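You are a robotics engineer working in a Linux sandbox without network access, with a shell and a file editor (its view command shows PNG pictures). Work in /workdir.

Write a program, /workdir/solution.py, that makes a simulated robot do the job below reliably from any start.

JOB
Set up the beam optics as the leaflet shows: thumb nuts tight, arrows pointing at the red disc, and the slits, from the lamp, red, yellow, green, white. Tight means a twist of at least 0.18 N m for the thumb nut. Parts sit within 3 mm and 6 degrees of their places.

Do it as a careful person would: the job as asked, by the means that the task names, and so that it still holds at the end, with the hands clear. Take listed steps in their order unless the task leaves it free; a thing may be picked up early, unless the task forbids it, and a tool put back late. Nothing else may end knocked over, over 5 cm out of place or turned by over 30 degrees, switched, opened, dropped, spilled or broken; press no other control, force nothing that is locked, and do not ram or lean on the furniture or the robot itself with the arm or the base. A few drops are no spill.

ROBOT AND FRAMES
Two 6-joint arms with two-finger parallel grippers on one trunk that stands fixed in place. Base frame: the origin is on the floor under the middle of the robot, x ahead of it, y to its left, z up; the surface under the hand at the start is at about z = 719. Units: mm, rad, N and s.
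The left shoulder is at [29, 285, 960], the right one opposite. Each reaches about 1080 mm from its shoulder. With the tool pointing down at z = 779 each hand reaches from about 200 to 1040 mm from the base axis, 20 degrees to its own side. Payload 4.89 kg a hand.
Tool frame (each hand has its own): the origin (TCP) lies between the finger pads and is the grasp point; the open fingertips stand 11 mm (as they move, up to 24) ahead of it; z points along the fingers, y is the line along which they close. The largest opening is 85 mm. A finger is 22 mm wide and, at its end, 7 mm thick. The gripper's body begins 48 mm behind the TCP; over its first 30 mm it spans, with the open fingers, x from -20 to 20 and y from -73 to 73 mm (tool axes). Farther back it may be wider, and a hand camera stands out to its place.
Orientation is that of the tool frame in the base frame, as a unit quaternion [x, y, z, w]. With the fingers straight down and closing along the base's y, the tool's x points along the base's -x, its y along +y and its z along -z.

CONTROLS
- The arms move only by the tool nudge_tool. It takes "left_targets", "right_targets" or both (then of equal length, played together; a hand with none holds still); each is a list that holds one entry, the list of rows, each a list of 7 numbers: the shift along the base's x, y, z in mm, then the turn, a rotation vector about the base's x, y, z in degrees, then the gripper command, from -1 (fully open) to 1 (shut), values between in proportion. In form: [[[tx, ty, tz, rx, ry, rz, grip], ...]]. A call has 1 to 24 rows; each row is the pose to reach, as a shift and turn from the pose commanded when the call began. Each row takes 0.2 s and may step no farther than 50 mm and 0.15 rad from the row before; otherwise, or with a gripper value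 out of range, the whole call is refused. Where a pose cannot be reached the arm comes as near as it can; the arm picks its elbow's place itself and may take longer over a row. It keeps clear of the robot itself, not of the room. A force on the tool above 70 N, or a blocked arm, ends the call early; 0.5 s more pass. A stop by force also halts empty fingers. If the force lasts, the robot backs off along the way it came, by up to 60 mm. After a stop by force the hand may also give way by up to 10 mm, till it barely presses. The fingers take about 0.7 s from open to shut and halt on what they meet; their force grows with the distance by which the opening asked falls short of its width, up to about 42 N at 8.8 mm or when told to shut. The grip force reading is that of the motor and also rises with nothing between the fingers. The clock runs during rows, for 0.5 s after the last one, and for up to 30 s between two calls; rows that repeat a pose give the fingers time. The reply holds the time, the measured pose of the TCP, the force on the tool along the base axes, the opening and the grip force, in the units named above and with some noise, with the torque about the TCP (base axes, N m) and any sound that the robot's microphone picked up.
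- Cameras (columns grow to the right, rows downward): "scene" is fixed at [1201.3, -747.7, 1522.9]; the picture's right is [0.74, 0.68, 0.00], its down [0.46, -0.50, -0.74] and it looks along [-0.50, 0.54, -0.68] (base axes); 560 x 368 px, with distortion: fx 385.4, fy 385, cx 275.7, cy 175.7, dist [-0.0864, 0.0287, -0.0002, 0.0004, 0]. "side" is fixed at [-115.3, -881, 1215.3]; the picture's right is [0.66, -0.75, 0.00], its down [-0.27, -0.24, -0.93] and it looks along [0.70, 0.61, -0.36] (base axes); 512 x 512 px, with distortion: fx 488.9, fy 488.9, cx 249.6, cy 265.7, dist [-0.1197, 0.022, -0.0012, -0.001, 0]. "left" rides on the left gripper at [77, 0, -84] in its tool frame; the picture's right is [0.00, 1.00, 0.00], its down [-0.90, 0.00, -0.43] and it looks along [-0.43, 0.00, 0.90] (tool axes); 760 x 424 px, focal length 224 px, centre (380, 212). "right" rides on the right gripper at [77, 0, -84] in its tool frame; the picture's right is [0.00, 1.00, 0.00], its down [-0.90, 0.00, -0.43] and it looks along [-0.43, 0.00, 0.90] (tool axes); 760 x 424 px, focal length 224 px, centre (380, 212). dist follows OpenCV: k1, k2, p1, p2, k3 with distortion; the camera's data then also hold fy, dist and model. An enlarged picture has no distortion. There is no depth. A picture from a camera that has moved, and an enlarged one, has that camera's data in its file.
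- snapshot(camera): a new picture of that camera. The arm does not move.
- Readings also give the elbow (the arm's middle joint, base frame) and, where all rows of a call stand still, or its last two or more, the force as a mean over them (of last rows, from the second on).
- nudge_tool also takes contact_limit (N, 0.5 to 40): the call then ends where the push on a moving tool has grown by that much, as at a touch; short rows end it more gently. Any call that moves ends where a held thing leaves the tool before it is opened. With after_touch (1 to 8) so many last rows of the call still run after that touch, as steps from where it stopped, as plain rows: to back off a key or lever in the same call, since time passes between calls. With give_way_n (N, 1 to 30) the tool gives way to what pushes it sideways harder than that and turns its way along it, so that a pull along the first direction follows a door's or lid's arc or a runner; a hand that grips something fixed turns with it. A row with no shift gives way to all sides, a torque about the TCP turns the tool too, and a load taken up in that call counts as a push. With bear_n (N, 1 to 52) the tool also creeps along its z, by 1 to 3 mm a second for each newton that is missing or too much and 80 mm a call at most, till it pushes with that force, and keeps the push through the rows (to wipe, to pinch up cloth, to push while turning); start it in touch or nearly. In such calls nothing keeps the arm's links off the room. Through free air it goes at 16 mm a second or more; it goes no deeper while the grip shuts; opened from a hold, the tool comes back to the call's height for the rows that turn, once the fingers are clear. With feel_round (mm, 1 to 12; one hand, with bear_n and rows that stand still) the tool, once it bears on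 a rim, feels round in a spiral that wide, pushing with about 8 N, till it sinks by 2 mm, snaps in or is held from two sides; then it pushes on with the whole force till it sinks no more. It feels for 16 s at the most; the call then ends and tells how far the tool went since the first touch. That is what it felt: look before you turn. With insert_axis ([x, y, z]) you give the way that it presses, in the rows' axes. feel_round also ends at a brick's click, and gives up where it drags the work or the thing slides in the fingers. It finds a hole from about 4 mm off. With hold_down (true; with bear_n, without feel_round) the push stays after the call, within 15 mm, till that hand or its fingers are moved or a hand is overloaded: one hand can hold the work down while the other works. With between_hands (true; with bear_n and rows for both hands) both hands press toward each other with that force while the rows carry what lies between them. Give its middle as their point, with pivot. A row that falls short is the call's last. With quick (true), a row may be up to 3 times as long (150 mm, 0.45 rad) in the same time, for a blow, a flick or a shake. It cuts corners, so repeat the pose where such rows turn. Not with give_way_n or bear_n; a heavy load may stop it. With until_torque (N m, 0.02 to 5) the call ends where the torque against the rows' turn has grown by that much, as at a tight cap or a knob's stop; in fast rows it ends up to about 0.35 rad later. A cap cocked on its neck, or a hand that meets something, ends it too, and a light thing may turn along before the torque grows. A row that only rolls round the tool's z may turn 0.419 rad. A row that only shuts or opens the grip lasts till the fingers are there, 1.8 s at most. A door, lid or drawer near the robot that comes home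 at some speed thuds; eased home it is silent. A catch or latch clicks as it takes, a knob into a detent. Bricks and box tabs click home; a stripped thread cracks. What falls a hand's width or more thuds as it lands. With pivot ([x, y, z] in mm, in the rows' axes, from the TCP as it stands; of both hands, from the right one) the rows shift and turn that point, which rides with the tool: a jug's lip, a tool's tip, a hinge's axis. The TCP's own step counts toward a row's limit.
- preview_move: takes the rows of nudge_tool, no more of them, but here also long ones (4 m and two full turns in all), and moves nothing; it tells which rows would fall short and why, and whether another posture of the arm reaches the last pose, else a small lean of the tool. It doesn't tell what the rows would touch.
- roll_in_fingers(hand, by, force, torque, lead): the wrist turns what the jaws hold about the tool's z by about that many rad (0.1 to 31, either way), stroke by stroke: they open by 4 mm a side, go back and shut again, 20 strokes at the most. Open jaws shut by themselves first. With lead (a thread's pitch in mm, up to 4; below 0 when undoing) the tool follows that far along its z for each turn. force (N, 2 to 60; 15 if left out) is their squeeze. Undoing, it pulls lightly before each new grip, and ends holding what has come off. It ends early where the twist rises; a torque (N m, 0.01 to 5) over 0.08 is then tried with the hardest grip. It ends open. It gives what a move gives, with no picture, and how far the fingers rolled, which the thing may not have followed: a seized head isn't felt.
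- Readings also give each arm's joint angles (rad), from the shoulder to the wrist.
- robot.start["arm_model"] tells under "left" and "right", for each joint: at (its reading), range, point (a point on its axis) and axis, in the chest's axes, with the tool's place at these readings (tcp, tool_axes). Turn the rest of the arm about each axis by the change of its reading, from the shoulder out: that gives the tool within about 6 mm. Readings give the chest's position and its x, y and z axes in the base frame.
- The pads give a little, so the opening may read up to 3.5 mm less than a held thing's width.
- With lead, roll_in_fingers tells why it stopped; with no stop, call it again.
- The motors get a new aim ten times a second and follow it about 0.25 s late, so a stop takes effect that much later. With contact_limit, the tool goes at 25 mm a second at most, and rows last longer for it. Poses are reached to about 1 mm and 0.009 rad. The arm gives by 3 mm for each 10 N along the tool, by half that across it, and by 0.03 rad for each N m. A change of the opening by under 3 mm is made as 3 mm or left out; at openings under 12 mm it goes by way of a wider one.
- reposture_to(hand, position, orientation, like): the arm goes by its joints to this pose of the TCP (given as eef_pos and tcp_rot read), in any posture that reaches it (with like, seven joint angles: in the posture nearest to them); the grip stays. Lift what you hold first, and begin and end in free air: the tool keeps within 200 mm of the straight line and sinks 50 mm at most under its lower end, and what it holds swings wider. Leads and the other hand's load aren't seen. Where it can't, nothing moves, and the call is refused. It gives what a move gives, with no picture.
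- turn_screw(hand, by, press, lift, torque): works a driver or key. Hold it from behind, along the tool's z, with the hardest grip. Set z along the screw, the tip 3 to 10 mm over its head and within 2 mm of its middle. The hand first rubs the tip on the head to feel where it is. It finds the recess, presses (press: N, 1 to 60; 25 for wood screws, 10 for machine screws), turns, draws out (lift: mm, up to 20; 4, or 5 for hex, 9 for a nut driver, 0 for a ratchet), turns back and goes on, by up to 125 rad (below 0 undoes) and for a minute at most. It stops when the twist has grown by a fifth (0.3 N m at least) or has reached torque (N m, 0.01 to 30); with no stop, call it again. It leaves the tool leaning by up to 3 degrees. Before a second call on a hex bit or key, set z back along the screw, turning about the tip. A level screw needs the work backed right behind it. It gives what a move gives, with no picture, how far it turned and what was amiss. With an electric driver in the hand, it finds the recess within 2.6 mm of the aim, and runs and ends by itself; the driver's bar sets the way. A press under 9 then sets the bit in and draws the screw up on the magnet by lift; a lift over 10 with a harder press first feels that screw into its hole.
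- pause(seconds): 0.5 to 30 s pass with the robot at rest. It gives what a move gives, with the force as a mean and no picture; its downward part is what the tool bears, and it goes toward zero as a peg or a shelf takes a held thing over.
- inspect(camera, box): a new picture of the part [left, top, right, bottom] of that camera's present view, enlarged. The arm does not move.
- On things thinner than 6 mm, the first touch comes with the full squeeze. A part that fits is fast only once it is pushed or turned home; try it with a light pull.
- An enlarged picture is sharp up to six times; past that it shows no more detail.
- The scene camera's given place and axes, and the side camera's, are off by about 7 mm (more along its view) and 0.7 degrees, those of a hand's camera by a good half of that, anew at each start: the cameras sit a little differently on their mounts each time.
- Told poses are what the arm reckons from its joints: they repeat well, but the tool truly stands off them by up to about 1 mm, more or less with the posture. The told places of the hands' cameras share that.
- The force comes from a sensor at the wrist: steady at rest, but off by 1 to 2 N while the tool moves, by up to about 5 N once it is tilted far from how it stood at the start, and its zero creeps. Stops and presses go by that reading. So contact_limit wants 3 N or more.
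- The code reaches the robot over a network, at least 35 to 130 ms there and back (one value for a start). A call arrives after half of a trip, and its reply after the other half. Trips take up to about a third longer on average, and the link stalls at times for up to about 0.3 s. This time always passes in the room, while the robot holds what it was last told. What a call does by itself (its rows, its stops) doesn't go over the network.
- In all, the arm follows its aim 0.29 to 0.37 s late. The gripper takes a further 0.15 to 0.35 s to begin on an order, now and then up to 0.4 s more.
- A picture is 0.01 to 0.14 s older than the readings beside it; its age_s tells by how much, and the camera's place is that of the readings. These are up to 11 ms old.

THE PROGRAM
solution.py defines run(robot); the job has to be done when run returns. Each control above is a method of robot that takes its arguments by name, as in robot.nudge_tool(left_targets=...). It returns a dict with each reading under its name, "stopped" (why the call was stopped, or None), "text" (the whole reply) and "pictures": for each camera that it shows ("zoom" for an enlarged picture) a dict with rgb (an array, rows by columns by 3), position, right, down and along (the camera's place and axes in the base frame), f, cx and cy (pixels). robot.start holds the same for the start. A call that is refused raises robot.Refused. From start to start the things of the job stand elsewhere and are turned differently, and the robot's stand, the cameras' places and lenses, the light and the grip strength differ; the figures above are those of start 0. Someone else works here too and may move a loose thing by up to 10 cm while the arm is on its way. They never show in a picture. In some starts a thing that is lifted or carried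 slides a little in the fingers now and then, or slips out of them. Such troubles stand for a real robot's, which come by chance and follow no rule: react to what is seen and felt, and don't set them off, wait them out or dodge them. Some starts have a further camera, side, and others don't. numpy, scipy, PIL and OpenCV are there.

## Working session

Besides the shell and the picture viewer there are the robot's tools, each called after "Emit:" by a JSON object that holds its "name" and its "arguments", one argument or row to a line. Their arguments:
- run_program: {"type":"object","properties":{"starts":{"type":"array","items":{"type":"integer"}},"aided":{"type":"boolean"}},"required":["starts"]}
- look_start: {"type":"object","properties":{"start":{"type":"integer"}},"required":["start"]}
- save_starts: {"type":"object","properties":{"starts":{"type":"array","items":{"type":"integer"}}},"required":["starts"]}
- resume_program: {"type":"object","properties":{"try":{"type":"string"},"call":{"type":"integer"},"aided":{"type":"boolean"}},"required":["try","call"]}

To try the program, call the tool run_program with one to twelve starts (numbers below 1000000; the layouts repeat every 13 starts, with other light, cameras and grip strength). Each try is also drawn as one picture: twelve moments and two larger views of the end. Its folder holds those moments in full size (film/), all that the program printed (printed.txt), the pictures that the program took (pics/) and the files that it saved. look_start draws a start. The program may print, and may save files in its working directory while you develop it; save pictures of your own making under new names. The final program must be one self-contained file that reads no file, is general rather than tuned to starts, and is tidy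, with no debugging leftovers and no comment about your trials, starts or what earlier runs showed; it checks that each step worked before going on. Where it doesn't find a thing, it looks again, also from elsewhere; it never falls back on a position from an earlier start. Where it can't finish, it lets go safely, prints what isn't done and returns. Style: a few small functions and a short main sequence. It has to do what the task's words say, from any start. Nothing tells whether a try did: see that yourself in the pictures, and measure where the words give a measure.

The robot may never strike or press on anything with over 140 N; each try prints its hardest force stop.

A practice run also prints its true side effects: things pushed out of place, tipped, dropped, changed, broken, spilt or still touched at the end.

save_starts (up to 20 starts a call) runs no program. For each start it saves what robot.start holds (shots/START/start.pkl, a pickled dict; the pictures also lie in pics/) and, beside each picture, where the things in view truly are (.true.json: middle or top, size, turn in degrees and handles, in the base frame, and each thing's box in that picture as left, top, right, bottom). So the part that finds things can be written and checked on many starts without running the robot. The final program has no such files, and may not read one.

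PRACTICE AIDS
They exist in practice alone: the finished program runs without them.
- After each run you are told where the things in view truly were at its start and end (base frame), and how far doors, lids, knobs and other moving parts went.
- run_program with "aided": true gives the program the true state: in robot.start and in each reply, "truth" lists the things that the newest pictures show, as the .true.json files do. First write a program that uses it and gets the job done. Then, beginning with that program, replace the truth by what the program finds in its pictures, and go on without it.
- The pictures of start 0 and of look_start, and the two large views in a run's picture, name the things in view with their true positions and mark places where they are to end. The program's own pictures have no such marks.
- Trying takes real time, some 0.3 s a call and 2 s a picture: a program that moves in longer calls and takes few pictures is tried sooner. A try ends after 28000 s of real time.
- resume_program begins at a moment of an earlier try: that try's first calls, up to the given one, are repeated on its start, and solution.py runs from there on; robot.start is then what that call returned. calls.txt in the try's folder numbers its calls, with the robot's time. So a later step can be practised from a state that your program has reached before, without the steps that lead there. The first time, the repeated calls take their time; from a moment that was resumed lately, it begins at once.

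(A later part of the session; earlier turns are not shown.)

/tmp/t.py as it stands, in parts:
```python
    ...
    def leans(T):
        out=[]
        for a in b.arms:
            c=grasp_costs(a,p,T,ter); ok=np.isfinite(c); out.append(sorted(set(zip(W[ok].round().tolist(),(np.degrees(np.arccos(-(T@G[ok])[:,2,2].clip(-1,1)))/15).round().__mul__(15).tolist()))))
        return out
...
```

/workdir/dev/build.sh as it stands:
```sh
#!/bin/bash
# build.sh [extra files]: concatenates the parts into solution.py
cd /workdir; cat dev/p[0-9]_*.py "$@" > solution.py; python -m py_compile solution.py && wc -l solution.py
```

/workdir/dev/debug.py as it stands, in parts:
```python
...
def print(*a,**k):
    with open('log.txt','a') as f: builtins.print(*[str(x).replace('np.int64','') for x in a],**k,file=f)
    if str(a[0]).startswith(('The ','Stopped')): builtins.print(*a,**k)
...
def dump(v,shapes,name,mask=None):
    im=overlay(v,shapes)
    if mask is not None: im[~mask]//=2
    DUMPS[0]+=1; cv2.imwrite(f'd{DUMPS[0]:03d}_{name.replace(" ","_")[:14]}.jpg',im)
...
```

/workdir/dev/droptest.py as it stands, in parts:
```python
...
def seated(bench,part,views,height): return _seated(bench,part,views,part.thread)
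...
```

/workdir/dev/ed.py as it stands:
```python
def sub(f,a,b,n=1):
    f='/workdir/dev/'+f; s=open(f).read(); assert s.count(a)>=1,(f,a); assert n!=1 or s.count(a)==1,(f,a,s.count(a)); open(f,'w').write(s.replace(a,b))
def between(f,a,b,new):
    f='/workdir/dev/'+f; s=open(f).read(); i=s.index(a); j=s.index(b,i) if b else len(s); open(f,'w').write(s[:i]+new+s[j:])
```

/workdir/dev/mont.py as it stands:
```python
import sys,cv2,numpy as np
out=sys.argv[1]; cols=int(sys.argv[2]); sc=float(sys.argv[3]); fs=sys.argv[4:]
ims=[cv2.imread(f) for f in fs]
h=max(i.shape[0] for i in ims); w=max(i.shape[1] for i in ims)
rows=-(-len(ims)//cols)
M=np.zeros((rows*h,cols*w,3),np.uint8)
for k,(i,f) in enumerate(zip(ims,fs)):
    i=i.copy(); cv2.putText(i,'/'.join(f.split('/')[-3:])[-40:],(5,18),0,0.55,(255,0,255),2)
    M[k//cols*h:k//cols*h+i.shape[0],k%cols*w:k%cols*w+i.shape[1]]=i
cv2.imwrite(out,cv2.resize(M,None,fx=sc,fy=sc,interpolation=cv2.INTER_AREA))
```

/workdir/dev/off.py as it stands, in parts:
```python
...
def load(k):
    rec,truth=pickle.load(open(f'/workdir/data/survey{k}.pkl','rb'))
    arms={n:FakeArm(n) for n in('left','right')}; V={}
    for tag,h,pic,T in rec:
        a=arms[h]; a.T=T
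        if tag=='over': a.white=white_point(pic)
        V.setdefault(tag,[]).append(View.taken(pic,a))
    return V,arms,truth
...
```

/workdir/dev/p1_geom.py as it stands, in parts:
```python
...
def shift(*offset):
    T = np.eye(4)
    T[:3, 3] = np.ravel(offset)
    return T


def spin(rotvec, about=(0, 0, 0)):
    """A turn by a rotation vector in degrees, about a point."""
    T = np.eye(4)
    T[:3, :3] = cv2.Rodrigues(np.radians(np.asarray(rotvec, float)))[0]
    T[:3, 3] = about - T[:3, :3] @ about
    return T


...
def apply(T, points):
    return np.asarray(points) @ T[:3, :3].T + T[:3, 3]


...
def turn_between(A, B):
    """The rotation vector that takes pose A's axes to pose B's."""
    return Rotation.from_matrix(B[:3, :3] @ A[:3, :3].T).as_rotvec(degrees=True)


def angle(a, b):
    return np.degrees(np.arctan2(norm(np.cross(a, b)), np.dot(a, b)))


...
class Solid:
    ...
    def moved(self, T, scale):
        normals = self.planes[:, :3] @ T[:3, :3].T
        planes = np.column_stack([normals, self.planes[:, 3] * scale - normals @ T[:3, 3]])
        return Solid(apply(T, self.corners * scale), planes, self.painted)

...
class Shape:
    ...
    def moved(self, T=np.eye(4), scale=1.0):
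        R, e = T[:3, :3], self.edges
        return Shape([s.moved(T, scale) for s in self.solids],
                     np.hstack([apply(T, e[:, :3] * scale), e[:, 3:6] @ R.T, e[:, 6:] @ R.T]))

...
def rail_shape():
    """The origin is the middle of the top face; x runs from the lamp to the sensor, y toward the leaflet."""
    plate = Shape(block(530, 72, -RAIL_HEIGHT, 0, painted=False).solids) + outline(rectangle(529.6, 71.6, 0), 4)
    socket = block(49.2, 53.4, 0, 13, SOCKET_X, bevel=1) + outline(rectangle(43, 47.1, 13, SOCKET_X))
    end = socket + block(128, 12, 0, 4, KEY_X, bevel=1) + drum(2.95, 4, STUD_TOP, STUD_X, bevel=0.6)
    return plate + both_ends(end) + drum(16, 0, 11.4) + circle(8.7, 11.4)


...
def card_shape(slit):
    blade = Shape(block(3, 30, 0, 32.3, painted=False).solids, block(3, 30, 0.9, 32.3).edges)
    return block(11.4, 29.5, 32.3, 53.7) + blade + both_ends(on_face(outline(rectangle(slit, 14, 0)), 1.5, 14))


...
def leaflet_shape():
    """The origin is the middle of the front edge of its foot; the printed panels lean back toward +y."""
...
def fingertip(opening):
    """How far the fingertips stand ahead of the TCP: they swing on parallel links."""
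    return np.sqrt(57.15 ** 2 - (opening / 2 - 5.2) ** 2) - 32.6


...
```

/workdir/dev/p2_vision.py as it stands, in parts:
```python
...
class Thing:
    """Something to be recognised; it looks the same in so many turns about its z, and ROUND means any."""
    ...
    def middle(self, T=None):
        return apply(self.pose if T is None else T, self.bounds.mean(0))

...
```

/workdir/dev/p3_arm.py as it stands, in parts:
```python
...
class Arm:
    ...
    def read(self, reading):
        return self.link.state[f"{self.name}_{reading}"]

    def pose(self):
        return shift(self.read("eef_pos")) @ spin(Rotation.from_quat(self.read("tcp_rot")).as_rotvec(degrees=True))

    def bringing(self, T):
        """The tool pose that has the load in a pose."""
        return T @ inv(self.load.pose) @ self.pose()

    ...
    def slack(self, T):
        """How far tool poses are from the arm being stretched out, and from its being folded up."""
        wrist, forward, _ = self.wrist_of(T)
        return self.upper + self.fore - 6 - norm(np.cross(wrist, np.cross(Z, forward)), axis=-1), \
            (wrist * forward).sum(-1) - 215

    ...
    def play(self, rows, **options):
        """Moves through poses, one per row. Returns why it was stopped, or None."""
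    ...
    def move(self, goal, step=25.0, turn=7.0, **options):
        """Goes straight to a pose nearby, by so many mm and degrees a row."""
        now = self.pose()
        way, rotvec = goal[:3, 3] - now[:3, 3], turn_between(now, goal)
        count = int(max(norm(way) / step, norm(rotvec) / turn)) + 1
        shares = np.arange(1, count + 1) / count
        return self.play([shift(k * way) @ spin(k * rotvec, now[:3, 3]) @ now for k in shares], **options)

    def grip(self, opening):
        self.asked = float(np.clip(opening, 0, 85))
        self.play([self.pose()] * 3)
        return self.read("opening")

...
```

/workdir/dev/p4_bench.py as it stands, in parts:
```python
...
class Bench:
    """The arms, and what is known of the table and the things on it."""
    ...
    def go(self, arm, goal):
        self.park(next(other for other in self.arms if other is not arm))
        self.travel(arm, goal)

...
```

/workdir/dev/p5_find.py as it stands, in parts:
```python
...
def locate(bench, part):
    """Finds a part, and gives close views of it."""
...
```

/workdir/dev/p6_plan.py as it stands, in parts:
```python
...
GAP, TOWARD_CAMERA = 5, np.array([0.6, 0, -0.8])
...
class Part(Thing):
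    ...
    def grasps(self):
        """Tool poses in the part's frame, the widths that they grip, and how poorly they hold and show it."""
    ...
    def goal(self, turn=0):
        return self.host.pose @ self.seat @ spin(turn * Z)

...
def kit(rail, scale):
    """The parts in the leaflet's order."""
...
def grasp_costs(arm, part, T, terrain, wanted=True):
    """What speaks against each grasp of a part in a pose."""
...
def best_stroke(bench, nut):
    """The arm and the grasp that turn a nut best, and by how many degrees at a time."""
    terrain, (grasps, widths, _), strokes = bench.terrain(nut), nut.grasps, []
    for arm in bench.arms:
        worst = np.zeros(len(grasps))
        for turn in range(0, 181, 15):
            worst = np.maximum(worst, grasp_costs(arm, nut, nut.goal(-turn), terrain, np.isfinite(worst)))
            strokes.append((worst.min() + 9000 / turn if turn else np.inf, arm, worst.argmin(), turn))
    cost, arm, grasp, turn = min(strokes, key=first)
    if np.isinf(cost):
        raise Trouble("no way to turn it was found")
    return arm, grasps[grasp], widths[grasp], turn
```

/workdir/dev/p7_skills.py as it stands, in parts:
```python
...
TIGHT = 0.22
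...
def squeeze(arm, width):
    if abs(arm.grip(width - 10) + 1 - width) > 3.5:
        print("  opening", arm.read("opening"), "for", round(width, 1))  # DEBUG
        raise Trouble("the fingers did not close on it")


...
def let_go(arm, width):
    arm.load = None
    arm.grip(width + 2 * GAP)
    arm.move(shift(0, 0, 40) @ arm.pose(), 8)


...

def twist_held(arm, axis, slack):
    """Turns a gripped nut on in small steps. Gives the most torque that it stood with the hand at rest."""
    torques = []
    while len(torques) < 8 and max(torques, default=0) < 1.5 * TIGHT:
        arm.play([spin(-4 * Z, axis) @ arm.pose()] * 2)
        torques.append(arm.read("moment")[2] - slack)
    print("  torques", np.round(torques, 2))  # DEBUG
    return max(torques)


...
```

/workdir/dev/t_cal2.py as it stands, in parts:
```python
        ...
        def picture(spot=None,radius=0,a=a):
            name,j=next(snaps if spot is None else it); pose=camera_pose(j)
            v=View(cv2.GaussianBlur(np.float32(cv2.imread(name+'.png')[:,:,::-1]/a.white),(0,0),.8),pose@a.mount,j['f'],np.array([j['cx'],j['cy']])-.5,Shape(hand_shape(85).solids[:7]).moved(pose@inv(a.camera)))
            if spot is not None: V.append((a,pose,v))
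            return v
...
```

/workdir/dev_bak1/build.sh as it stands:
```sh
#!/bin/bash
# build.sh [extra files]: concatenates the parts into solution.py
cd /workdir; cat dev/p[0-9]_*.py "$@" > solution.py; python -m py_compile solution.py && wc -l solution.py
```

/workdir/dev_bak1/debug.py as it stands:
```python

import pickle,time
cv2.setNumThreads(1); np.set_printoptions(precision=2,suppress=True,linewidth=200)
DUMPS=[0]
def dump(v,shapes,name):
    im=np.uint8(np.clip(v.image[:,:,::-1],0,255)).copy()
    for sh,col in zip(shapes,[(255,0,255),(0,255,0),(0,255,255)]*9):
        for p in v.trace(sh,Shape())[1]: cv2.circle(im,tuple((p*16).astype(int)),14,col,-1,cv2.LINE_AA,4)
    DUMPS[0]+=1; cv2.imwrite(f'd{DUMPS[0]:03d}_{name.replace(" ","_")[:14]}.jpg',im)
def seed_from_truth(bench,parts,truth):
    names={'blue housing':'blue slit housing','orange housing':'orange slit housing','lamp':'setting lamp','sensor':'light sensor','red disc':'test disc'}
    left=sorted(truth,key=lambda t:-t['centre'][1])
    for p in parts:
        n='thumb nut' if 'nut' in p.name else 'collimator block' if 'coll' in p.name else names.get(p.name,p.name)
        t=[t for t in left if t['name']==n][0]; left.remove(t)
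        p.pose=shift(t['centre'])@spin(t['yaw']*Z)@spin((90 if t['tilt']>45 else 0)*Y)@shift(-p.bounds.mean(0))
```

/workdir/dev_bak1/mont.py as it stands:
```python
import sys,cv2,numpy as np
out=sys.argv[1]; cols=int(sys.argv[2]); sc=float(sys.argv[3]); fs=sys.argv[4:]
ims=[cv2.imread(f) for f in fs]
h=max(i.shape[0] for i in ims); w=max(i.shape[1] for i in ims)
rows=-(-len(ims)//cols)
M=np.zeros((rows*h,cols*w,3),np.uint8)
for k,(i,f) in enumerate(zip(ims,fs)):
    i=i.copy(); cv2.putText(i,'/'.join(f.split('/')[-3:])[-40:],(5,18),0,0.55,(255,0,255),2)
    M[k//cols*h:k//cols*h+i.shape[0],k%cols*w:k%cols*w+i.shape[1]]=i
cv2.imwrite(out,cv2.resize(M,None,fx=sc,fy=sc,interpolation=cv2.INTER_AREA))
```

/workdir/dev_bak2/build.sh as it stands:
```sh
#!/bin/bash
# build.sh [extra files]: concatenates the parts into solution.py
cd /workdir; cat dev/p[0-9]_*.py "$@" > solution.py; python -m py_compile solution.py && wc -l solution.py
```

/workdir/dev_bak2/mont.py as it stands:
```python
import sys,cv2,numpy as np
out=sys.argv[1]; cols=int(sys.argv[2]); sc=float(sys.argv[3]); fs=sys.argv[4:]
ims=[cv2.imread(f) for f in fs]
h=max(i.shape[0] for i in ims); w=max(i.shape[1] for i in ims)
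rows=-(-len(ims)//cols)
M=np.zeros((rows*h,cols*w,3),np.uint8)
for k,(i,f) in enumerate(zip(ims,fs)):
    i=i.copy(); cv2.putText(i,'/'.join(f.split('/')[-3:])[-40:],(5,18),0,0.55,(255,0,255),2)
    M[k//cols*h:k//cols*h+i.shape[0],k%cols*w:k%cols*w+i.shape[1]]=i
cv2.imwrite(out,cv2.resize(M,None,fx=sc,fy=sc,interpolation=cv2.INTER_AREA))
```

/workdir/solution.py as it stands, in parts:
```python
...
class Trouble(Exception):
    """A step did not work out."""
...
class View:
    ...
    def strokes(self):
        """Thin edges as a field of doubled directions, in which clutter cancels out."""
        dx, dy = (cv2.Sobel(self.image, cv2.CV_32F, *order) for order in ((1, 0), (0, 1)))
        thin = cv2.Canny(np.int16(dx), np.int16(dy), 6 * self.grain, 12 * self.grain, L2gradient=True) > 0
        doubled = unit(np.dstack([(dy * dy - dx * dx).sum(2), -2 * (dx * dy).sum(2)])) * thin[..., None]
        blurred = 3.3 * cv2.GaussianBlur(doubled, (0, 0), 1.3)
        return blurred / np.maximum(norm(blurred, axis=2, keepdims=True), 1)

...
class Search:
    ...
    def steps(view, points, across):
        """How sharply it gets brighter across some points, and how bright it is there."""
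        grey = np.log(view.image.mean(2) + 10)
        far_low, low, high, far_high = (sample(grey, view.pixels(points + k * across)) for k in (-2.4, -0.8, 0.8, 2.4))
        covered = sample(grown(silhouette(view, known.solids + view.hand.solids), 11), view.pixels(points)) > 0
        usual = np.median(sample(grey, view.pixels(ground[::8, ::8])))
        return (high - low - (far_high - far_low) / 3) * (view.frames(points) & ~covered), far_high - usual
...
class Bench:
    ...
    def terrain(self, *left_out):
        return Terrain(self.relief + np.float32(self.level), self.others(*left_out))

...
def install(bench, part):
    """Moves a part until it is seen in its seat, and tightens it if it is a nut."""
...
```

```bash
cd /workdir && cat > dev/mkresume.py <<'EOF'
"""mkresume.py tag d : writes /tmp/resume.py, which restores the bench at that examine record"""
import sys,pickle,glob,base64,zlib,numpy as np
d=f'/workdir/runs/{sys.argv[1]}'; st=pickle.load(open(d+'/state.pkl','rb')); recs,calls=pickle.load(open(d+'/records.pkl','rb'))
r=[x for x in recs if x['d']==int(sys.argv[2]) and x['kind']=='examine'][0]
s0=pickle.load(open(f"/workdir/shots/{int(sys.argv[1].split('start')[1])%13}/start.pkl",'rb'))
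pics={k:{**v,'rgb':np.full_like(v['rgb'],128)} for k,v in s0['pictures'].items() if k in('left','right')}
s0={**s0,'pictures':pics}; s0.pop('truth',None); st.pop('strokes')
blob=base64.b64encode(zlib.compress(pickle.dumps((s0,st,r['poses'],r['fitted'],r['part'])))).decode()
open('/tmp/resume.py','w').write(f'''
import base64,zlib
def restore(robot):
    s0,st,poses,fitted,name=pickle.loads(zlib.decompress(base64.b64decode("{blob}")))
    now=robot.start; robot.start=s0; b=Bench(robot); b.link.state.update(now); b.link("pause",seconds=.5); BENCH[:]=[b]
    b.scale,b.level=st['scale'],st['level']; b.rail=Thing('rail',rail_shape().moved(scale=b.scale),'dark',2); parts={{p.name:p for p in kit(b.rail,b.scale)}}
    b.things=[b.rail,Thing('leaflet',leaflet_shape().moved(scale=b.scale),'printed'),Thing('spare card',card_shape(1).moved(scale=b.scale),'purple',2),*parts.values()]
    for a,m,w in zip(b.arms,st['mounts'],st['white']): a.mount,a.white,a.asked=m,w,a.read('opening')
    for t in b.things: t.pose=poses[t.name]
    b.fitted=[parts[n] for n in fitted]
    return b,parts[name]
''')
print('call',r['call'],calls[r['call']-1][:2],r['part'])
EOF
python dev/mkresume.py 021_start83 17; grep -n "inspect" runs/021_start83/calls.txt | sed -n 75,85p
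cat > /tmp/x1.py <<'EOF'
def _run(robot):
    b,nut=restore(robot)
    seated(b,nut,locate(b,nut),nut.thread)
    arm, grasp, width, stroke = best_stroke(b, nut)
    start, axis = nut.goal() @ grasp, nut.goal()[:3, 3]
    print(arm.name,stroke,angle(start[:3,2],-Z),'tip in nut',apply(grasp,fingertip(width)*Z),'tcp',grasp[:3,3])
    arm.asked = width + 2 * GAP
    b.go(arm, shift(0, 0, 40) @ start); arm.move(start, 3, contact_limit=5)
    def show(w,T): print(w,(arm.pose()-T)[:3,3].round(1),turn_between(T,arm.pose()).round(1),arm.read('contact_force'),arm.read('moment')[2],arm.read('opening'),round(arm.slack(T)[0]))
    rows = [shift(0, 0, -turn / 240) @ spin(-turn * Z, axis) @ start for turn in np.arange(7.5, stroke + 1, 7.5)]
    for mode in ('open','slow','fast','fast'):
        show(mode,start)
        if mode!='open': squeeze(arm,width); show(' sq',start)
        dump(arm.picture(nut.middle(),30),[],'a')
        for i in range(0,len(rows),18 if mode=='fast' else 3):
            rr=rows[i:i+(18 if mode=='fast' else 3)]; arm.play(rr); show(f' {i}',rr[-1])
        dump(arm.picture(nut.middle(),30),[],'b')
        arm.grip(width+2*GAP); show(' op',rows[-1])
        arm.play(rows[::-2] + [start] * 2, quick=True)
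    let_go(arm,width); seated(b,nut,locate(b,nut),nut.thread)
EOF
dev/build.sh dev/debug.py /tmp/resume.py /tmp/x1.py
```

```text
call 271 ('inspect', None) thumb nut of the orange housing
258:258 635.4 s inspect
260:260 637.7 s inspect
263:263 642.6 s inspect
267:267 650.6 s inspect
269:269 654.2 s inspect
271:271 657.6 s inspect
445:445 1028.0 s inspect
447:447 1031.3 s inspect
449:449 1034.9 s inspect
453:453 1055.1 s inspect
462:462 1071.0 s inspect
1616 solution.py
```

Emit:
{"name": "resume_program", "arguments": {
  "try": "021_start83",
  "call": 271
}}

```text
start 83: the program ran to its end; ended at 743 s after 50 calls; force stops 0; side effects: none; picture: runs/023_start83/film.png
truly, at the start (base frame, mm): optics rail middle [907.0, 80.0, 743.0], turned -85.0 degrees; blue slit housing middle [759.0, 537.0, 743.0], turned 167.0 degrees; collimator block middle [978.0, 312.0, 744.0], turned -57.0 degrees; orange slit housing middle [521.0, -208.0, 743.0], turned 66.0 degrees; collimator block middle [668.0, -360.0, 744.0], turned 33.0 degrees; green slit card middle [1016.0, -361.0, 726.0], turned -122.0 degrees; red slit card middle [968.0, -470.0, 726.0], turned 33.0 degrees; white slit card middle [776.0, -363.0, 726.0], turned -146.0 degrees; yellow slit card middle [920.0, -501.0, 726.0], turned 94.0 degrees; setting lamp middle [737.0, 386.0, 755.0], turned -17.0 degrees; light sensor middle [881.0, -235.0, 767.0], turned -137.0 degrees; sample table middle [1109.0, -341.0, 732.0], turned 132.0 degrees; test disc middle [985.0, 452.0, 735.0], turned 174.0 degrees; thumb nut middle [684.0, 227.0, 741.0], turned -176.0 degrees; thumb nut middle [799.0, -102.0, 731.0], turned -168.0 degrees; parts board middle [680.0, 317.0, 725.0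], turned -77.0 degrees
truly, at the end (base frame, mm): optics rail middle [904.0, 79.0, 743.0], turned -85.0 degrees; blue slit housing middle [894.0, 201.0, 764.0], turned -86.0 degrees; collimator block middle [978.0, 312.0, 744.0], turned -57.0 degrees; orange slit housing middle [913.0, -42.0, 764.0], turned 95.0 degrees; collimator block middle [668.0, -360.0, 744.0], turned 33.0 degrees; green slit card middle [1016.0, -361.0, 726.0], turned -122.0 degrees; red slit card middle [968.0, -470.0, 726.0], turned 33.0 degrees; white slit card middle [776.0, -363.0, 726.0], turned -146.0 degrees; yellow slit card middle [920.0, -501.0, 726.0], turned 94.0 degrees; setting lamp middle [737.0, 386.0, 755.0], turned -17.0 degrees; light sensor middle [881.0, -235.0, 767.0], turned -137.0 degrees; sample table middle [1109.0, -341.0, 732.0], turned 132.0 degrees; test disc middle [985.0, 452.0, 735.0], turned 174.0 degrees; thumb nut middle [898.0, 149.0, 761.0], turned -167.0 degrees; thumb nut middle [909.0, 8.0, 767.0], turned 31.0 degrees; leaflet middle [1067.0, 67.0, 850.0], turned -86.0 degrees
```

```bash
cd /workdir; cat runs/023_start83/log.txt; cd runs/023_start83; python ../../dev/mont.py /tmp/m.png 4 .6 d*_[ab].jpg
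```

```text
  examine 0.91 d1 [913.   9. 768.] tilt 1
  seated? [-0.1 -0.7  6.7] 0.9 [1277, 1395, [0.8, -0.0, -0.2], -0.0]
right 135 30.000515943847883 tip in nut [-6.21  0.   13.5 ] tcp [ 5.82 -0.   34.35]
open [ 0.1 -0.2 -0.5] [ 0.  -0.   0.5] [0.8, 0.5, 1.1] 0.08 35.6 4
 0 [ 0.2 -0.1  0.6] [ 0.5 -0.1 -0.2] [0.5, -0.7, 1.7] 0.06 35.6 46
 3 [-0.5  0.   0. ] [-0.   0.5 -0.3] [0.7, -0.2, 2.2] 0.05 35.6 72
 6 [ 0.1  0.6 -0.7] [-0.2 -0.2  0.3] [0.0, 0.3, 1.5] -0.03 35.6 81
 9 [ 0.4 -0.6  0.5] [-0.  -0.2  0.1] [-0.1, 1.2, 2.6] -0.09 35.6 71
 12 [-0.7  0.6 -0.1] [ 0.2  0.3 -0.2] [-0.9, -0.5, 2.2] 0.06 35.6 45
 15 [ 0.6  0.3 -0.4] [-0.2  0.3  0. ] [-0.8, -0.7, 1.6] 0.08 35.6 6
 op [ 0.7  0.1 -0.5] [-0.2  0.3  0.1] [0.1, -0.2, 1.4] 0.02 35.6 6
slow [-0.6 -0.1  0.2] [-0.   0.2 -0.1] [1.3, 0.1, 0.3] 0.08 35.6 4
 sq [-0.1  0.   0.4] [ 0.   0.1 -0.1] [3.9, 0.1, 0.8] 0.08 25.2 4
 0 [0.4 0.  0.2] [ 0.1  0.  -0.2] [5.5, 1.2, 1.8] 0.1 25.2 46
 3 [ 0.7 -0.4  0.3] [ 0.4 -0.2  0.2] [7.6, 2.7, 1.9] 0.08 25.2 72
 6 [ 1.  -0.5  0.2] [ 0.2 -0.3 -0. ] [8.2, 1.1, 2.7] 0.03 25.2 81
 9 [ 0.9 -0.6  0.3] [-0.1 -0.1 -0.6] [10.9, -2.0, 2.5] 0.03 25.2 71
 12 [ 0.9 -1.4  0.2] [ 0.1 -0.   0.2] [13.8, -1.9, 1.8] 0.01 25.2 45
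 15 [ 0.2 -1.5  0.5] [0.1 0.  0. ] [10.8, -8.5, 4.9] 0.13 25.2 6
 op [ 0.2 -1.6  0.5] [0.1 0.  0. ] [-0.9, -1.3, 1.7] 0.11 35.2 6
fast [-4.6  4.3 -2.2] [-0.8 -0.2  0.4] [1.0, -0.1, 0.5] 0.06 35.2 4
 sq [-1.5  4.2 -0.8] [-0.7 -0.7  0.5] [12.9, 2.1, 0.9] 0.07 25.2 4
 0 [ 0.2 -5.1 -0.8] [-0.2 -0.4 -0.3] [4.8, -10.6, 1.4] 0.05 24.8 6
 op [ 0.2 -5.3 -0.8] [-0.2 -0.4 -0.3] [-0.5, -0.2, 0.8] 0.02 34.8 6
fast [-3.2  5.5 -0.3] [-0.6  0.1  0.1] [1.0, -0.5, 0.5] 0.07 34.8 4
 sq [-4.4  5.6  0.1] [-0.6  0.3  0.1] [-4.1, -1.7, 1.8] 0.07 25.2 4
 0 [ 2.  -6.4 -0.1] [-0.5 -0.  -0.1] [-5.4, -15.1, 1.7] 0.12 25.2 6
 op [ 2.  -6.5 -0.1] [-0.6 -0.  -0.3] [-0.8, 0.1, 1.2] 0.03 34.8 6
  examine 0.89 d10 [909.   8. 767.] tilt 1
  seated? [-0.4 -0.8  6.4] 0.9 [1220, 1384, [-2.9, -0.8, -0.2], -0.6]
  real 98 cpu 10
```

View /tmp/m.png

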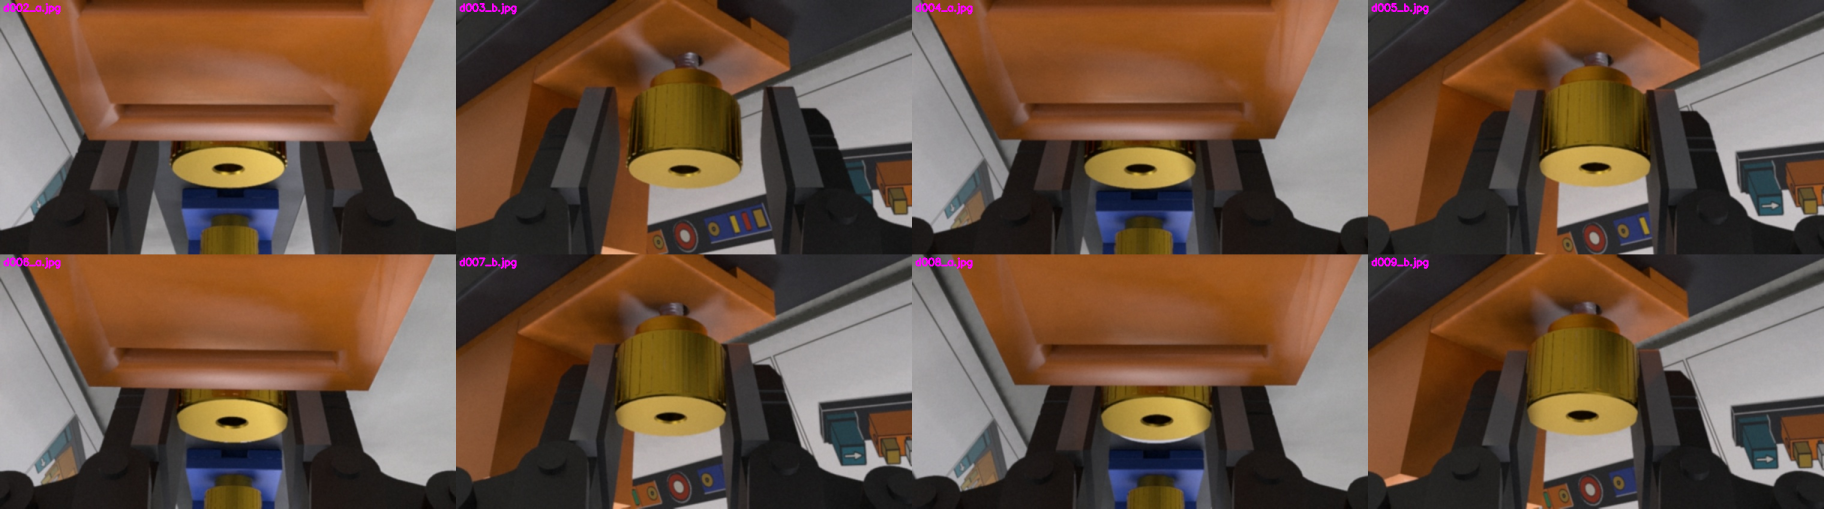

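```bash
cd /workdir && python - <<'EOF'
exec(open('/workdir/dev/ed.py').read())
between('p7_skills.py','def twist_held',None,'''def twist_held(arm, axis, unloaded):
    """Turns a gripped nut on in small steps. Gives the most torque that it stood with the hand at rest."""
    torques = []
    while len(torques) < 8 and max(torques, default=0) < 1.5 * TIGHT:
        arm.play([spin(-4 * Z, axis) @ arm.pose()] * 2)
        force, moment = arm.wrench() - unloaded
        torques.append((moment + np.cross((arm.pose()[:3, 3] - axis) / 1000, force))[2])
    print("  torques", np.round(torques, 2))  # DEBUG
    return max(torques)


def tighten(bench, nut):
    """Runs a nut down its stud stroke by stroke, until it takes a good deal more than the twist asked for."""
    arm, grasp, width, stroke = best_stroke(bench, nut)
    start, axis = nut.goal() @ grasp, nut.goal()[:3, 3]
    print(f"  stroke {arm.name} {stroke} lean {angle(start[:3, 2], -Z):.0f}")  # DEBUG
    arm.asked = width + 2 * GAP
    bench.go(arm, shift(0, 0, 40) @ start)
    try:
        if arm.move(start, 3, contact_limit=5):
            raise Trouble("the fingers met something")
        for _ in range(3600 // stroke):
            arm.move(start)
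            unloaded = arm.wrench()
            squeeze(arm, width)
            rows = [shift(0, 0, -turn / 360) @ spin(-turn * Z, axis) @ start for turn in np.arange(7.5, stroke + 1, 7.5)]
            e0 = (arm.pose() - start)[:3, 3].round(1).tolist()  # DEBUG
            snug = arm.play(rows, until_torque=0.14)
            STROKES.append(((axis - nut.goal()[:3, 3])[:2].round(1).tolist(), arm.read("contact_force"), arm.read("moment")[2], bool(snug), e0, (arm.pose() - rows[-1])[:3, 3].round(1).tolist(), unloaded[1, 2]))  # DEBUG
            if snug and twist_held(arm, axis, unloaded) > TIGHT:
                print("  tight after", _ * stroke, (axis - nut.goal()[:3, 3]).round(1))  # DEBUG
                nut.pose = nut.goal()
                return
            strained = arm.wrench()
            arm.grip(width + 2 * GAP)
            toward_stud = 0.1 * (strained - arm.wrench())[0] * (1, 1, 0)
            start, axis = shift(toward_stud) @ start, axis + toward_stud
            reached = np.argmin([norm(turn_between(arm.pose(), T)) for T in rows])
            arm.play(rows[reached::-2] + [start] * 2, quick=True)
        raise Trouble("it did not get tight")
    finally:
        let_go(arm, width)
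''')
sub('p3_arm.py','''    def bringing(self, T):''','''    def wrench(self):
        return np.array([self.read("contact_force"), self.read("moment")])

    def bringing(self, T):''')
sub('p6_plan.py','''    """The arm and the grasp that turn a nut best, and by how many degrees at a time."""
    terrain, (grasps, widths, _), strokes = bench.terrain(nut), nut.grasps, []
    for arm in bench.arms:
        worst = np.zeros(len(grasps))
        for turn in range(0, 181, 15):
            worst = np.maximum(worst, grasp_costs(arm, nut, nut.goal(-turn), terrain, np.isfinite(worst)))
            strokes.append((worst.min() + 9000 / turn if turn else np.inf, arm, worst.argmin(), turn))
''','''    """The arm and the grasp that turn a nut best, and by how many degrees at a time: less where the tool leans."""
    terrain, (grasps, widths, _), strokes = bench.terrain(nut), nut.grasps, []
    for arm in bench.arms:
        worst = grasp_costs(arm, nut, nut.goal(), terrain)
        for turn in range(15, 181, 15):
            worst = np.maximum(worst, grasp_costs(arm, nut, nut.goal(-turn), terrain, np.isfinite(worst)))
            costs = worst + 9000 / turn + 3 * turn * norm(grasps[:, :2, 2], axis=1)
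            strokes.append((costs.min(), arm, costs.argmin(), turn))
''')
EOF
cat > /tmp/x1.py <<'EOF'
def _run(robot):
    b,nut=restore(robot)
    install(b,nut)
    for s in STROKES: print(' ',s)
EOF
dev/build.sh dev/debug.py /tmp/resume.py /tmp/x1.py; sed -i 's/+ 3 \* turn \* norm(grasps/+ 0 * turn * norm(grasps/' solution.py
```

```text
1607 solution.py
```

Emit:
{"name": "resume_program", "arguments": {
  "try": "021_start83",
  "call": 271
}}

```text
start 83: the program ran to its end; ended at 1119 s after 226 calls; force stops 0; side effects: none; picture: runs/024_start83/film.png
truly, at the start (base frame, mm): optics rail middle [907.0, 80.0, 743.0], turned -85.0 degrees; blue slit housing middle [759.0, 537.0, 743.0], turned 167.0 degrees; collimator block middle [978.0, 312.0, 744.0], turned -57.0 degrees; orange slit housing middle [521.0, -208.0, 743.0], turned 66.0 degrees; collimator block middle [668.0, -360.0, 744.0], turned 33.0 degrees; green slit card middle [1016.0, -361.0, 726.0], turned -122.0 degrees; red slit card middle [968.0, -470.0, 726.0], turned 33.0 degrees; white slit card middle [776.0, -363.0, 726.0], turned -146.0 degrees; yellow slit card middle [920.0, -501.0, 726.0], turned 94.0 degrees; setting lamp middle [737.0, 386.0, 755.0], turned -17.0 degrees; light sensor middle [881.0, -235.0, 767.0], turned -137.0 degrees; sample table middle [1109.0, -341.0, 732.0], turned 132.0 degrees; test disc middle [985.0, 452.0, 735.0], turned 174.0 degrees; thumb nut middle [684.0, 227.0, 741.0], turned -176.0 degrees; thumb nut middle [799.0, -102.0, 731.0], turned -168.0 degrees; parts board middle [680.0, 317.0, 725.0], turned -77.0 degrees
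truly, at the end (base frame, mm): optics rail middle [910.0, 71.0, 743.0], turned -84.0 degrees; blue slit housing middle [897.0, 193.0, 764.0], turned -84.0 degrees; collimator block middle [978.0, 312.0, 744.0], turned -57.0 degrees; orange slit housing middle [924.0, -49.0, 764.0], turned 96.0 degrees; collimator block middle [668.0, -360.0, 744.0], turned 33.0 degrees; green slit card middle [1016.0, -361.0, 726.0], turned -122.0 degrees; red slit card middle [968.0, -470.0, 726.0], turned 33.0 degrees; white slit card middle [776.0, -363.0, 726.0], turned -146.0 degrees; yellow slit card middle [920.0, -501.0, 726.0], turned 94.0 degrees; setting lamp middle [737.0, 386.0, 755.0], turned -17.0 degrees; light sensor middle [881.0, -235.0, 767.0], turned -137.0 degrees; sample table middle [1109.0, -341.0, 732.0], turned 132.0 degrees; test disc middle [985.0, 452.0, 735.0], turned 174.0 degrees; thumb nut middle [902.0, 142.0, 761.0], turned -165.0 degrees; thumb nut middle [918.0, 1.0, 761.0], turned -74.0 degrees; leaflet middle [1067.0, 67.0, 850.0], turned -86.0 degrees
The thumb nut of the orange housing: it did not get tight.
The thumb nut of the orange housing: the rail was not where it had been.
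```

```bash
cd /workdir && cat $(ls -d runs/*start83 | tail -1)/log.txt | sed 's/np.float64//'
```

```text
thumb nut of the orange housing 658.8 1
  examine 0.91 d1 [913.   9. 767.] tilt 1
  seated? [ 0.  -0.7  6.6] 0.6 [1282, 1399, [0.5, 0.0, -0.2], 0.0]
  stroke right 135 lean 30
  torques [-0.01  0.05  0.04  0.02 -0.05 -0.04 -0.05 -0.1 ]
  torques [-0.    0.   -0.04 -0.05 -0.12 -0.05 -0.12 -0.14]
  torques [ 0.01 -0.    0.02 -0.01 -0.05 -0.07 -0.05 -0.09]
  torques [0.07 0.1  0.09 0.08 0.11 0.07 0.09 0.09]
  torques [ 0.07  0.03  0.05  0.06  0.03 -0.03  0.02 -0.03]
  torques [-0.02 -0.03 -0.07 -0.06 -0.13 -0.05 -0.13 -0.13]
The thumb nut of the orange housing: it did not get tight.
  examine 0.90 d2 [918.   1. 761.] tilt 1
The thumb nut of the orange housing: the rail was not where it had been.
  examine 0.89 d3 [918.   1. 761.] tilt 1
  seated? [-0.2 -0.8  0.1] 0.7 [1584, 1755, [-0.7, -0.4, -0.0], 0.1]
  stroke left 120 lean 30
  torques [ 0.02  0.12  0.08 -0.   -0.05  0.06  0.26  0.13]
  tight after 0 [0. 0. 0.]
  examine 0.89 d4 [918.   1. 761.] tilt 1
  seated? [-0.2 -0.8  0. ] 0.8 [1607, 1772, [0.2, 0.2, 0.0], -0.1]
  ([0.0, 0.0], [2.6, -3.8, 3.6], 0.14, False, [0.3, 0.3, 0.9], [1.2, -1.6, 0.8], (0.12))
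  ([0.3, -0.2], [-1.7, -1.3, 1.6], 0.1, True, [-0.2, 0.3, 0.5], [0.5, -1.2, 0.5], (0.08))
  ([1.6, 1.0], [-5.4, -15.8, 1.5], 0.06, False, [-0.4, -1.1, -0.5], [2.3, -5.8, -0.3], (0.11))
  ([1.1, -0.6], [-0.9, -10.7, 4.0], 0.03, False, [-0.0, -0.3, 0.1], [2.1, -3.7, 0.3], (0.11))
  ([1.1, -1.6], [3.7, -5.8, 2.8], 0.08, False, [0.3, -0.6, 0.1], [1.2, -1.8, -0.0], (0.11))
  ([1.6, -2.2], [0.3, -4.2, 4.2], 0.08, False, [-0.1, -0.2, 0.6], [0.2, -1.1, 0.7], (0.09))
  ([1.6, -2.6], [-1.8, -0.8, 1.4], 0.05, False, [-0.1, -0.1, -0.5], [0.4, -0.6, -0.3], (0.14))
  ([1.5, -2.6], [-0.7, 0.0, 1.0], 0.06, True, [-0.0, -0.3, -0.0], [0.0, -0.5, -0.0], (0.14))
  ([2.6, -1.5], [-9.7, -14.5, 3.2], 0.02, False, [-0.0, -1.0, 0.7], [2.5, -5.1, 0.5], (0.14))
  ([1.8, -3.0], [6.1, -10.2, 0.7], 0.04, False, [1.2, 0.1, 0.2], [1.6, -3.9, 0.2], (0.07))
  ([2.5, -3.9], [-2.5, -1.3, 1.3], 0.08, True, [-1.0, -0.2, 0.5], [0.6, -2.6, 0.8], (0.11))
  ([3.2, -3.2], [-2.3, -1.9, 1.0], 0.11, True, [1.1, -1.4, 0.7], [3.4, -5.6, 0.9], (0.04))
  ([4.2, -2.3], [1.9, -16.1, 2.5], 0.11, False, [0.1, -1.2, 0.2], [3.7, -6.5, 0.2], (0.15))
  ([4.5, -3.8], [-10.4, -11.5, 2.4], 0.02, False, [-0.8, -0.7, -0.0], [0.4, -2.4, -0.0], (0.13))
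  ([3.6, -4.9], [0.1, -0.1, 1.4], 0.04, True, [-0.0, 0.5, 0.4], [0.7, -1.3, 0.4], (0.04))
  ([4.1, -4.0], [-6.8, -10.4, 6.3], 0.05, False, [1.0, -1.4, 1.0], [2.9, -4.2, 1.0], (0.1))
  ([3.5, -5.0], [9.7, -6.2, 3.7], 0.05, False, [1.3, 0.4, 0.7], [2.2, -4.1, 0.8], (0.04))
  ([4.5, -5.7], [-6.1, -9.1, 0.3], 0.1, False, [-0.7, -0.2, 0.1], [1.1, -2.7, 0.2], (0.12))
  ([4.0, -6.5], [2.9, -3.6, 3.1], 0.09, False, [-0.1, 0.9, 0.5], [1.5, -2.7, 0.7], (0.06))
  ([4.3, -6.8], [-0.9, -4.0, 1.7], 0.07, False, [-0.4, 0.7, -0.4], [0.8, -2.1, -0.1], (0.12))
  ([4.4, -7.2], [0.1, 0.2, 1.2], 0.05, True, [-0.5, 0.8, 0.3], [0.6, -1.1, 0.2], (0.14))
  ([5.5, -6.0], [-5.9, -9.7, 0.6], 0.05, False, [-0.9, -1.6, -0.0], [4.0, -3.4, 0.4], (0.15))
  ([5.1, -6.9], [9.9, -5.2, 1.0], 0.08, False, [2.0, -0.6, 0.2], [1.2, -3.1, -0.0], (0.1))
  ([6.1, -7.4], [-6.0, -6.7, 3.5], 0.0, False, [-0.9, -0.1, 0.6], [0.9, -2.9, 0.4], (0.1))
  ([5.6, -8.0], [2.1, -4.0, 2.5], 0.01, False, [-0.1, 1.5, 0.3], [1.8, -2.5, 0.3], (0.09))
  ([5.8, -8.4], [-3.4, -2.4, 0.8], -0.01, False, [-0.7, -0.1, -0.0], [0.4, -1.3, 0.5], (0.14))
  ([0.0, 0.0], [1.4, 0.5, 0.4], -0.33, True, [0.7, -0.3, 0.2], [-4.7, -2.5, 0.2], (0.13))
  real 597 cpu 16
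```

```bash
cd /workdir && python - <<'EOF'
exec(open('/workdir/dev/ed.py').read())
sub('p7_skills.py','''    start, axis = nut.goal() @ grasp, nut.goal()[:3, 3]
''','''    start, axis, snug = nut.goal() @ grasp, nut.goal()[:3, 3], False
''')
sub('p7_skills.py','range(3600 // stroke)','range(4000 // stroke)')
between('p7_skills.py','            rows = [shift(0, 0, -turn / 360)','            strained = ','''            if snug and twist_held(arm, axis, unloaded) > TIGHT:
                print("  tight after", _ * stroke, (axis - nut.goal()[:3, 3]).round(1))  # DEBUG
                nut.pose = nut.goal()
                return
            rows = [shift(0, 0, -turn / 360) @ spin(-turn * Z, axis) @ start for turn in np.arange(7.5, stroke + 1, 7.5)]
            e0 = (arm.pose() - start)[:3, 3].round(1).tolist()  # DEBUG
            snug = not snug and arm.play(rows, until_torque=0.14)
            STROKES.append(((axis - nut.goal()[:3, 3])[:2].round(1).tolist(), arm.read("contact_force"), arm.read("moment")[2], bool(snug), e0, (arm.pose() - rows[-1])[:3, 3].round(1).tolist(), float(unloaded[1, 2])))  # DEBUG
''')
sub('p6_plan.py','''    terrain, (grasps, widths, _), strokes = bench.terrain(nut), nut.grasps, []
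    for arm in bench.arms:
        worst = grasp_costs(arm, nut, nut.goal(), terrain)
        for turn in range(15, 181, 15):
            worst = np.maximum(worst, grasp_costs(arm, nut, nut.goal(-turn), terrain, np.isfinite(worst)))
            costs = worst + 9000 / turn + 3 * turn * norm(grasps[:, :2, 2], axis=1)
            strokes.append((costs.min(), arm, costs.argmin(), turn))
''','''    terrain, (grasps, widths, _), strokes = bench.terrain(nut), nut.grasps, []
    for arm in bench.arms:
        worst = np.zeros(len(grasps))
        for turn in range(0, 181, 15):
            stretched = np.maximum(35 - arm.slack(nut.goal(-turn) @ grasps)[0], 0)
            leaning = (3 * turn + 12 * stretched) * norm(grasps[:, :2, 2], axis=1)
            worst = np.maximum(worst, leaning + grasp_costs(arm, nut, nut.goal(-turn), terrain, np.isfinite(worst)))
            strokes.append((worst.min() + 9000 / turn if turn > 30 else np.inf, arm, worst.argmin(), turn))
''')
EOF
dev/build.sh dev/debug.py /tmp/resume.py /tmp/x1.py
```

```text
1608 solution.py
```

Emit:
{"name": "resume_program", "arguments": {
  "try": "021_start83",
  "call": 271
}}

```text
start 83: the program ran to its end; ended at 1017 s after 190 calls; force stops 0; side effects: none; picture: runs/025_start83/film.png
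truly, at the start (base frame, mm): optics rail middle [907.0, 80.0, 743.0], turned -85.0 degrees; blue slit housing middle [759.0, 537.0, 743.0], turned 167.0 degrees; collimator block middle [978.0, 312.0, 744.0], turned -57.0 degrees; orange slit housing middle [521.0, -208.0, 743.0], turned 66.0 degrees; collimator block middle [668.0, -360.0, 744.0], turned 33.0 degrees; green slit card middle [1016.0, -361.0, 726.0], turned -122.0 degrees; red slit card middle [968.0, -470.0, 726.0], turned 33.0 degrees; white slit card middle [776.0, -363.0, 726.0], turned -146.0 degrees; yellow slit card middle [920.0, -501.0, 726.0], turned 94.0 degrees; setting lamp middle [737.0, 386.0, 755.0], turned -17.0 degrees; light sensor middle [881.0, -235.0, 767.0], turned -137.0 degrees; sample table middle [1109.0, -341.0, 732.0], turned 132.0 degrees; test disc middle [985.0, 452.0, 735.0], turned 174.0 degrees; thumb nut middle [684.0, 227.0, 741.0], turned -176.0 degrees; thumb nut middle [799.0, -102.0, 731.0], turned -168.0 degrees; parts board middle [680.0, 317.0, 725.0], turned -77.0 degrees
truly, at the end (base frame, mm): optics rail middle [907.0, 79.0, 743.0], turned -85.0 degrees; blue slit housing middle [896.0, 200.0, 764.0], turned -85.0 degrees; collimator block middle [978.0, 312.0, 744.0], turned -57.0 degrees; orange slit housing middle [919.0, -43.0, 764.0], turned 95.0 degrees; collimator block middle [668.0, -360.0, 744.0], turned 33.0 degrees; green slit card middle [1016.0, -361.0, 726.0], turned -122.0 degrees; red slit card middle [968.0, -470.0, 726.0], turned 33.0 degrees; white slit card middle [776.0, -363.0, 726.0], turned -146.0 degrees; yellow slit card middle [920.0, -501.0, 726.0], turned 94.0 degrees; setting lamp middle [737.0, 386.0, 755.0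], turned -17.0 degrees; light sensor middle [881.0, -235.0, 767.0], turned -137.0 degrees; sample table middle [1109.0, -341.0, 732.0], turned 132.0 degrees; test disc middle [985.0, 452.0, 735.0], turned 174.0 degrees; thumb nut middle [901.0, 149.0, 761.0], turned -166.0 degrees; thumb nut middle [914.0, 8.0, 761.0], turned -137.0 degrees; leaflet middle [1067.0, 67.0, 850.0], turned -86.0 degrees
```

```bash
cd /workdir && cat $(ls -d runs/*start83 | tail -1)/log.txt | sed 's/np.float64//'
```

```text
thumb nut of the orange housing 658.8 0
  examine 0.91 d1 [913.   9. 767.] tilt 1
  seated? [ 0.1 -0.8  6.5] 0.6 [1258, 1385, [0.5, 0.0, -0.2], 0.0]
  stroke left 75 lean 15
  torques [0.17 0.22 0.36]
  tight after 2475 [ 0.9 -0.9  0. ]
  examine 0.92 d2 [914.   8. 761.] tilt 1
  seated? [-0.4  0.8  0.2] 0.9 [1762, 2049, [0.9, -2.4, 0.2], 0.2]
  ([0.0, 0.0], [4.1, -4.3, 1.7], 0.03, False, [0.1, -0.5, 0.3], [0.0, -0.9, 0.4], 0.02)
  ([0.4, -0.5], [-2.2, -0.9, 0.0], -0.01, False, [-0.1, 0.1, 0.0], [-0.0, -0.8, -0.1], 0.0)
  ([0.2, -0.7], [-1.2, 2.3, 0.2], -0.01, False, [0.0, 0.2, -0.5], [-0.0, -0.5, -0.4], 0.01)
  ([0.1, -0.5], [5.0, -2.6, 0.1], 0.04, False, [0.4, 0.0, -0.2], [-0.1, -0.8, -0.1], 0.0)
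  ([0.6, -0.7], [-3.2, 2.6, -0.2], -0.01, False, [0.2, 0.4, -0.4], [-0.2, -0.8, -0.4], 0.0)
  ([0.3, -0.5], [3.2, -3.0, 0.1], -0.02, False, [0.4, 0.1, -0.4], [-0.1, -1.0, -0.7], 0.0)
  ([0.7, -0.8], [1.8, -0.2, 0.7], 0.0, False, [-0.0, 0.5, -0.1], [-0.0, -0.7, 0.2], 0.0)
  ([0.9, -0.9], [0.7, 1.1, -0.3], 0.01, False, [0.6, 0.7, 0.0], [-0.3, -0.7, -0.3], 0.01)
  ([0.9, -0.8], [-3.7, -0.7, 0.8], -0.02, False, [-0.0, 0.6, -0.2], [-0.4, -1.0, -0.4], 0.0)
  ([0.6, -0.9], [5.7, 0.1, 1.9], 0.04, False, [0.9, 0.9, 0.7], [0.3, -1.6, 0.7], 0.01)
  ([1.2, -0.9], [-2.2, 2.5, 0.0], 0.0, False, [0.1, 0.7, -0.7], [-0.3, -1.0, -0.6], 0.0)
  ([1.0, -0.7], [-2.7, 2.4, 0.7], 0.02, False, [0.1, 0.6, 0.0], [-0.2, -1.2, 0.0], 0.01)
  ([0.8, -0.5], [-4.3, -0.1, 0.6], -0.02, False, [-0.2, 0.2, 0.0], [-0.4, -0.8, -0.1], 0.02)
  ([0.4, -0.6], [-3.7, 0.0, 0.2], -0.03, False, [-0.4, -0.0, -0.7], [-0.5, -0.2, -0.7], 0.01)
  ([0.0, -0.6], [0.2, -0.9, 0.1], -0.02, False, [0.5, 0.0, -0.2], [0.1, -0.5, 0.1], 0.01)
  ([0.0, -0.8], [-3.3, 4.1, 0.5], 0.01, False, [-0.1, 0.3, 0.3], [-0.2, -0.2, 0.6], 0.0)
  ([-0.3, -0.4], [5.4, -2.0, 0.0], 0.03, False, [0.4, 0.0, -0.2], [0.3, -0.8, -0.6], -0.01)
  ([0.3, -0.7], [1.2, -1.0, 3.0], 0.01, False, [0.6, 0.3, 0.3], [0.2, -0.9, 0.3], 0.0)
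  ([0.4, -0.8], [-0.8, -2.0, -0.1], -0.01, False, [0.3, 0.2, 0.2], [-0.2, -0.7, 0.4], 0.01)
  ([0.3, -1.0], [-2.6, 2.4, 0.2], 0.01, False, [0.1, 0.5, -0.2], [-0.0, -0.3, -0.1], 0.02)
  ([0.1, -0.8], [2.6, 0.5, 0.0], 0.03, False, [0.3, 0.3, 0.0], [0.0, -0.5, 0.1], 0.0)
  ([0.4, -0.8], [0.6, 1.3, 0.1], 0.0, False, [-0.0, 0.4, 0.3], [-0.3, -0.4, 0.3], 0.02)
  ([0.4, -0.7], [0.4, -2.1, 0.2], 0.02, False, [0.4, 0.1, 0.0], [0.1, -0.7, 0.1], -0.01)
  ([0.4, -0.9], [1.6, 0.2, 3.2], 0.03, False, [0.3, 0.4, 0.5], [-0.2, -0.5, 0.6], 0.04)
  ([0.5, -0.9], [0.8, -0.4, 3.1], 0.04, False, [0.6, 0.8, 0.4], [-0.0, -1.0, 0.0], 0.0)
  ([0.6, -1.0], [-1.1, 4.1, 0.5], 0.03, False, [0.0, 0.5, 0.0], [-0.3, -0.4, 0.0], 0.01)
  ([0.5, -0.6], [1.1, -1.2, 0.4], -0.04, False, [0.1, 0.2, -0.2], [-0.2, -0.9, -0.3], -0.01)
  ([0.6, -0.8], [2.4, 0.3, 3.3], 0.04, False, [0.1, 0.3, 0.7], [-0.1, -0.5, 0.6], 0.02)
  ([0.9, -0.8], [0.1, -1.8, 0.3], 0.01, False, [0.7, 0.6, -0.2], [-0.4, -1.2, -0.2], 0.02)
  ([0.9, -1.0], [-3.3, 2.2, 0.0], 0.0, False, [0.1, 0.5, -0.2], [-0.3, -0.7, -0.4], 0.04)
  ([0.6, -0.8], [-0.5, -1.3, 0.2], -0.02, False, [-0.0, 0.3, 0.1], [-0.4, -0.5, -0.2], 0.04)
  ([0.5, -1.0], [3.7, 2.1, 0.4], 0.12, False, [0.5, 0.9, 0.3], [-0.1, -0.8, 0.2], 0.02)
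  ([0.9, -0.8], [1.0, -1.9, 2.2], -0.21, True, [0.0, 0.4, 0.2], [-4.1, -12.1, 1.8], 0.03)
  real 400 cpu 10
```

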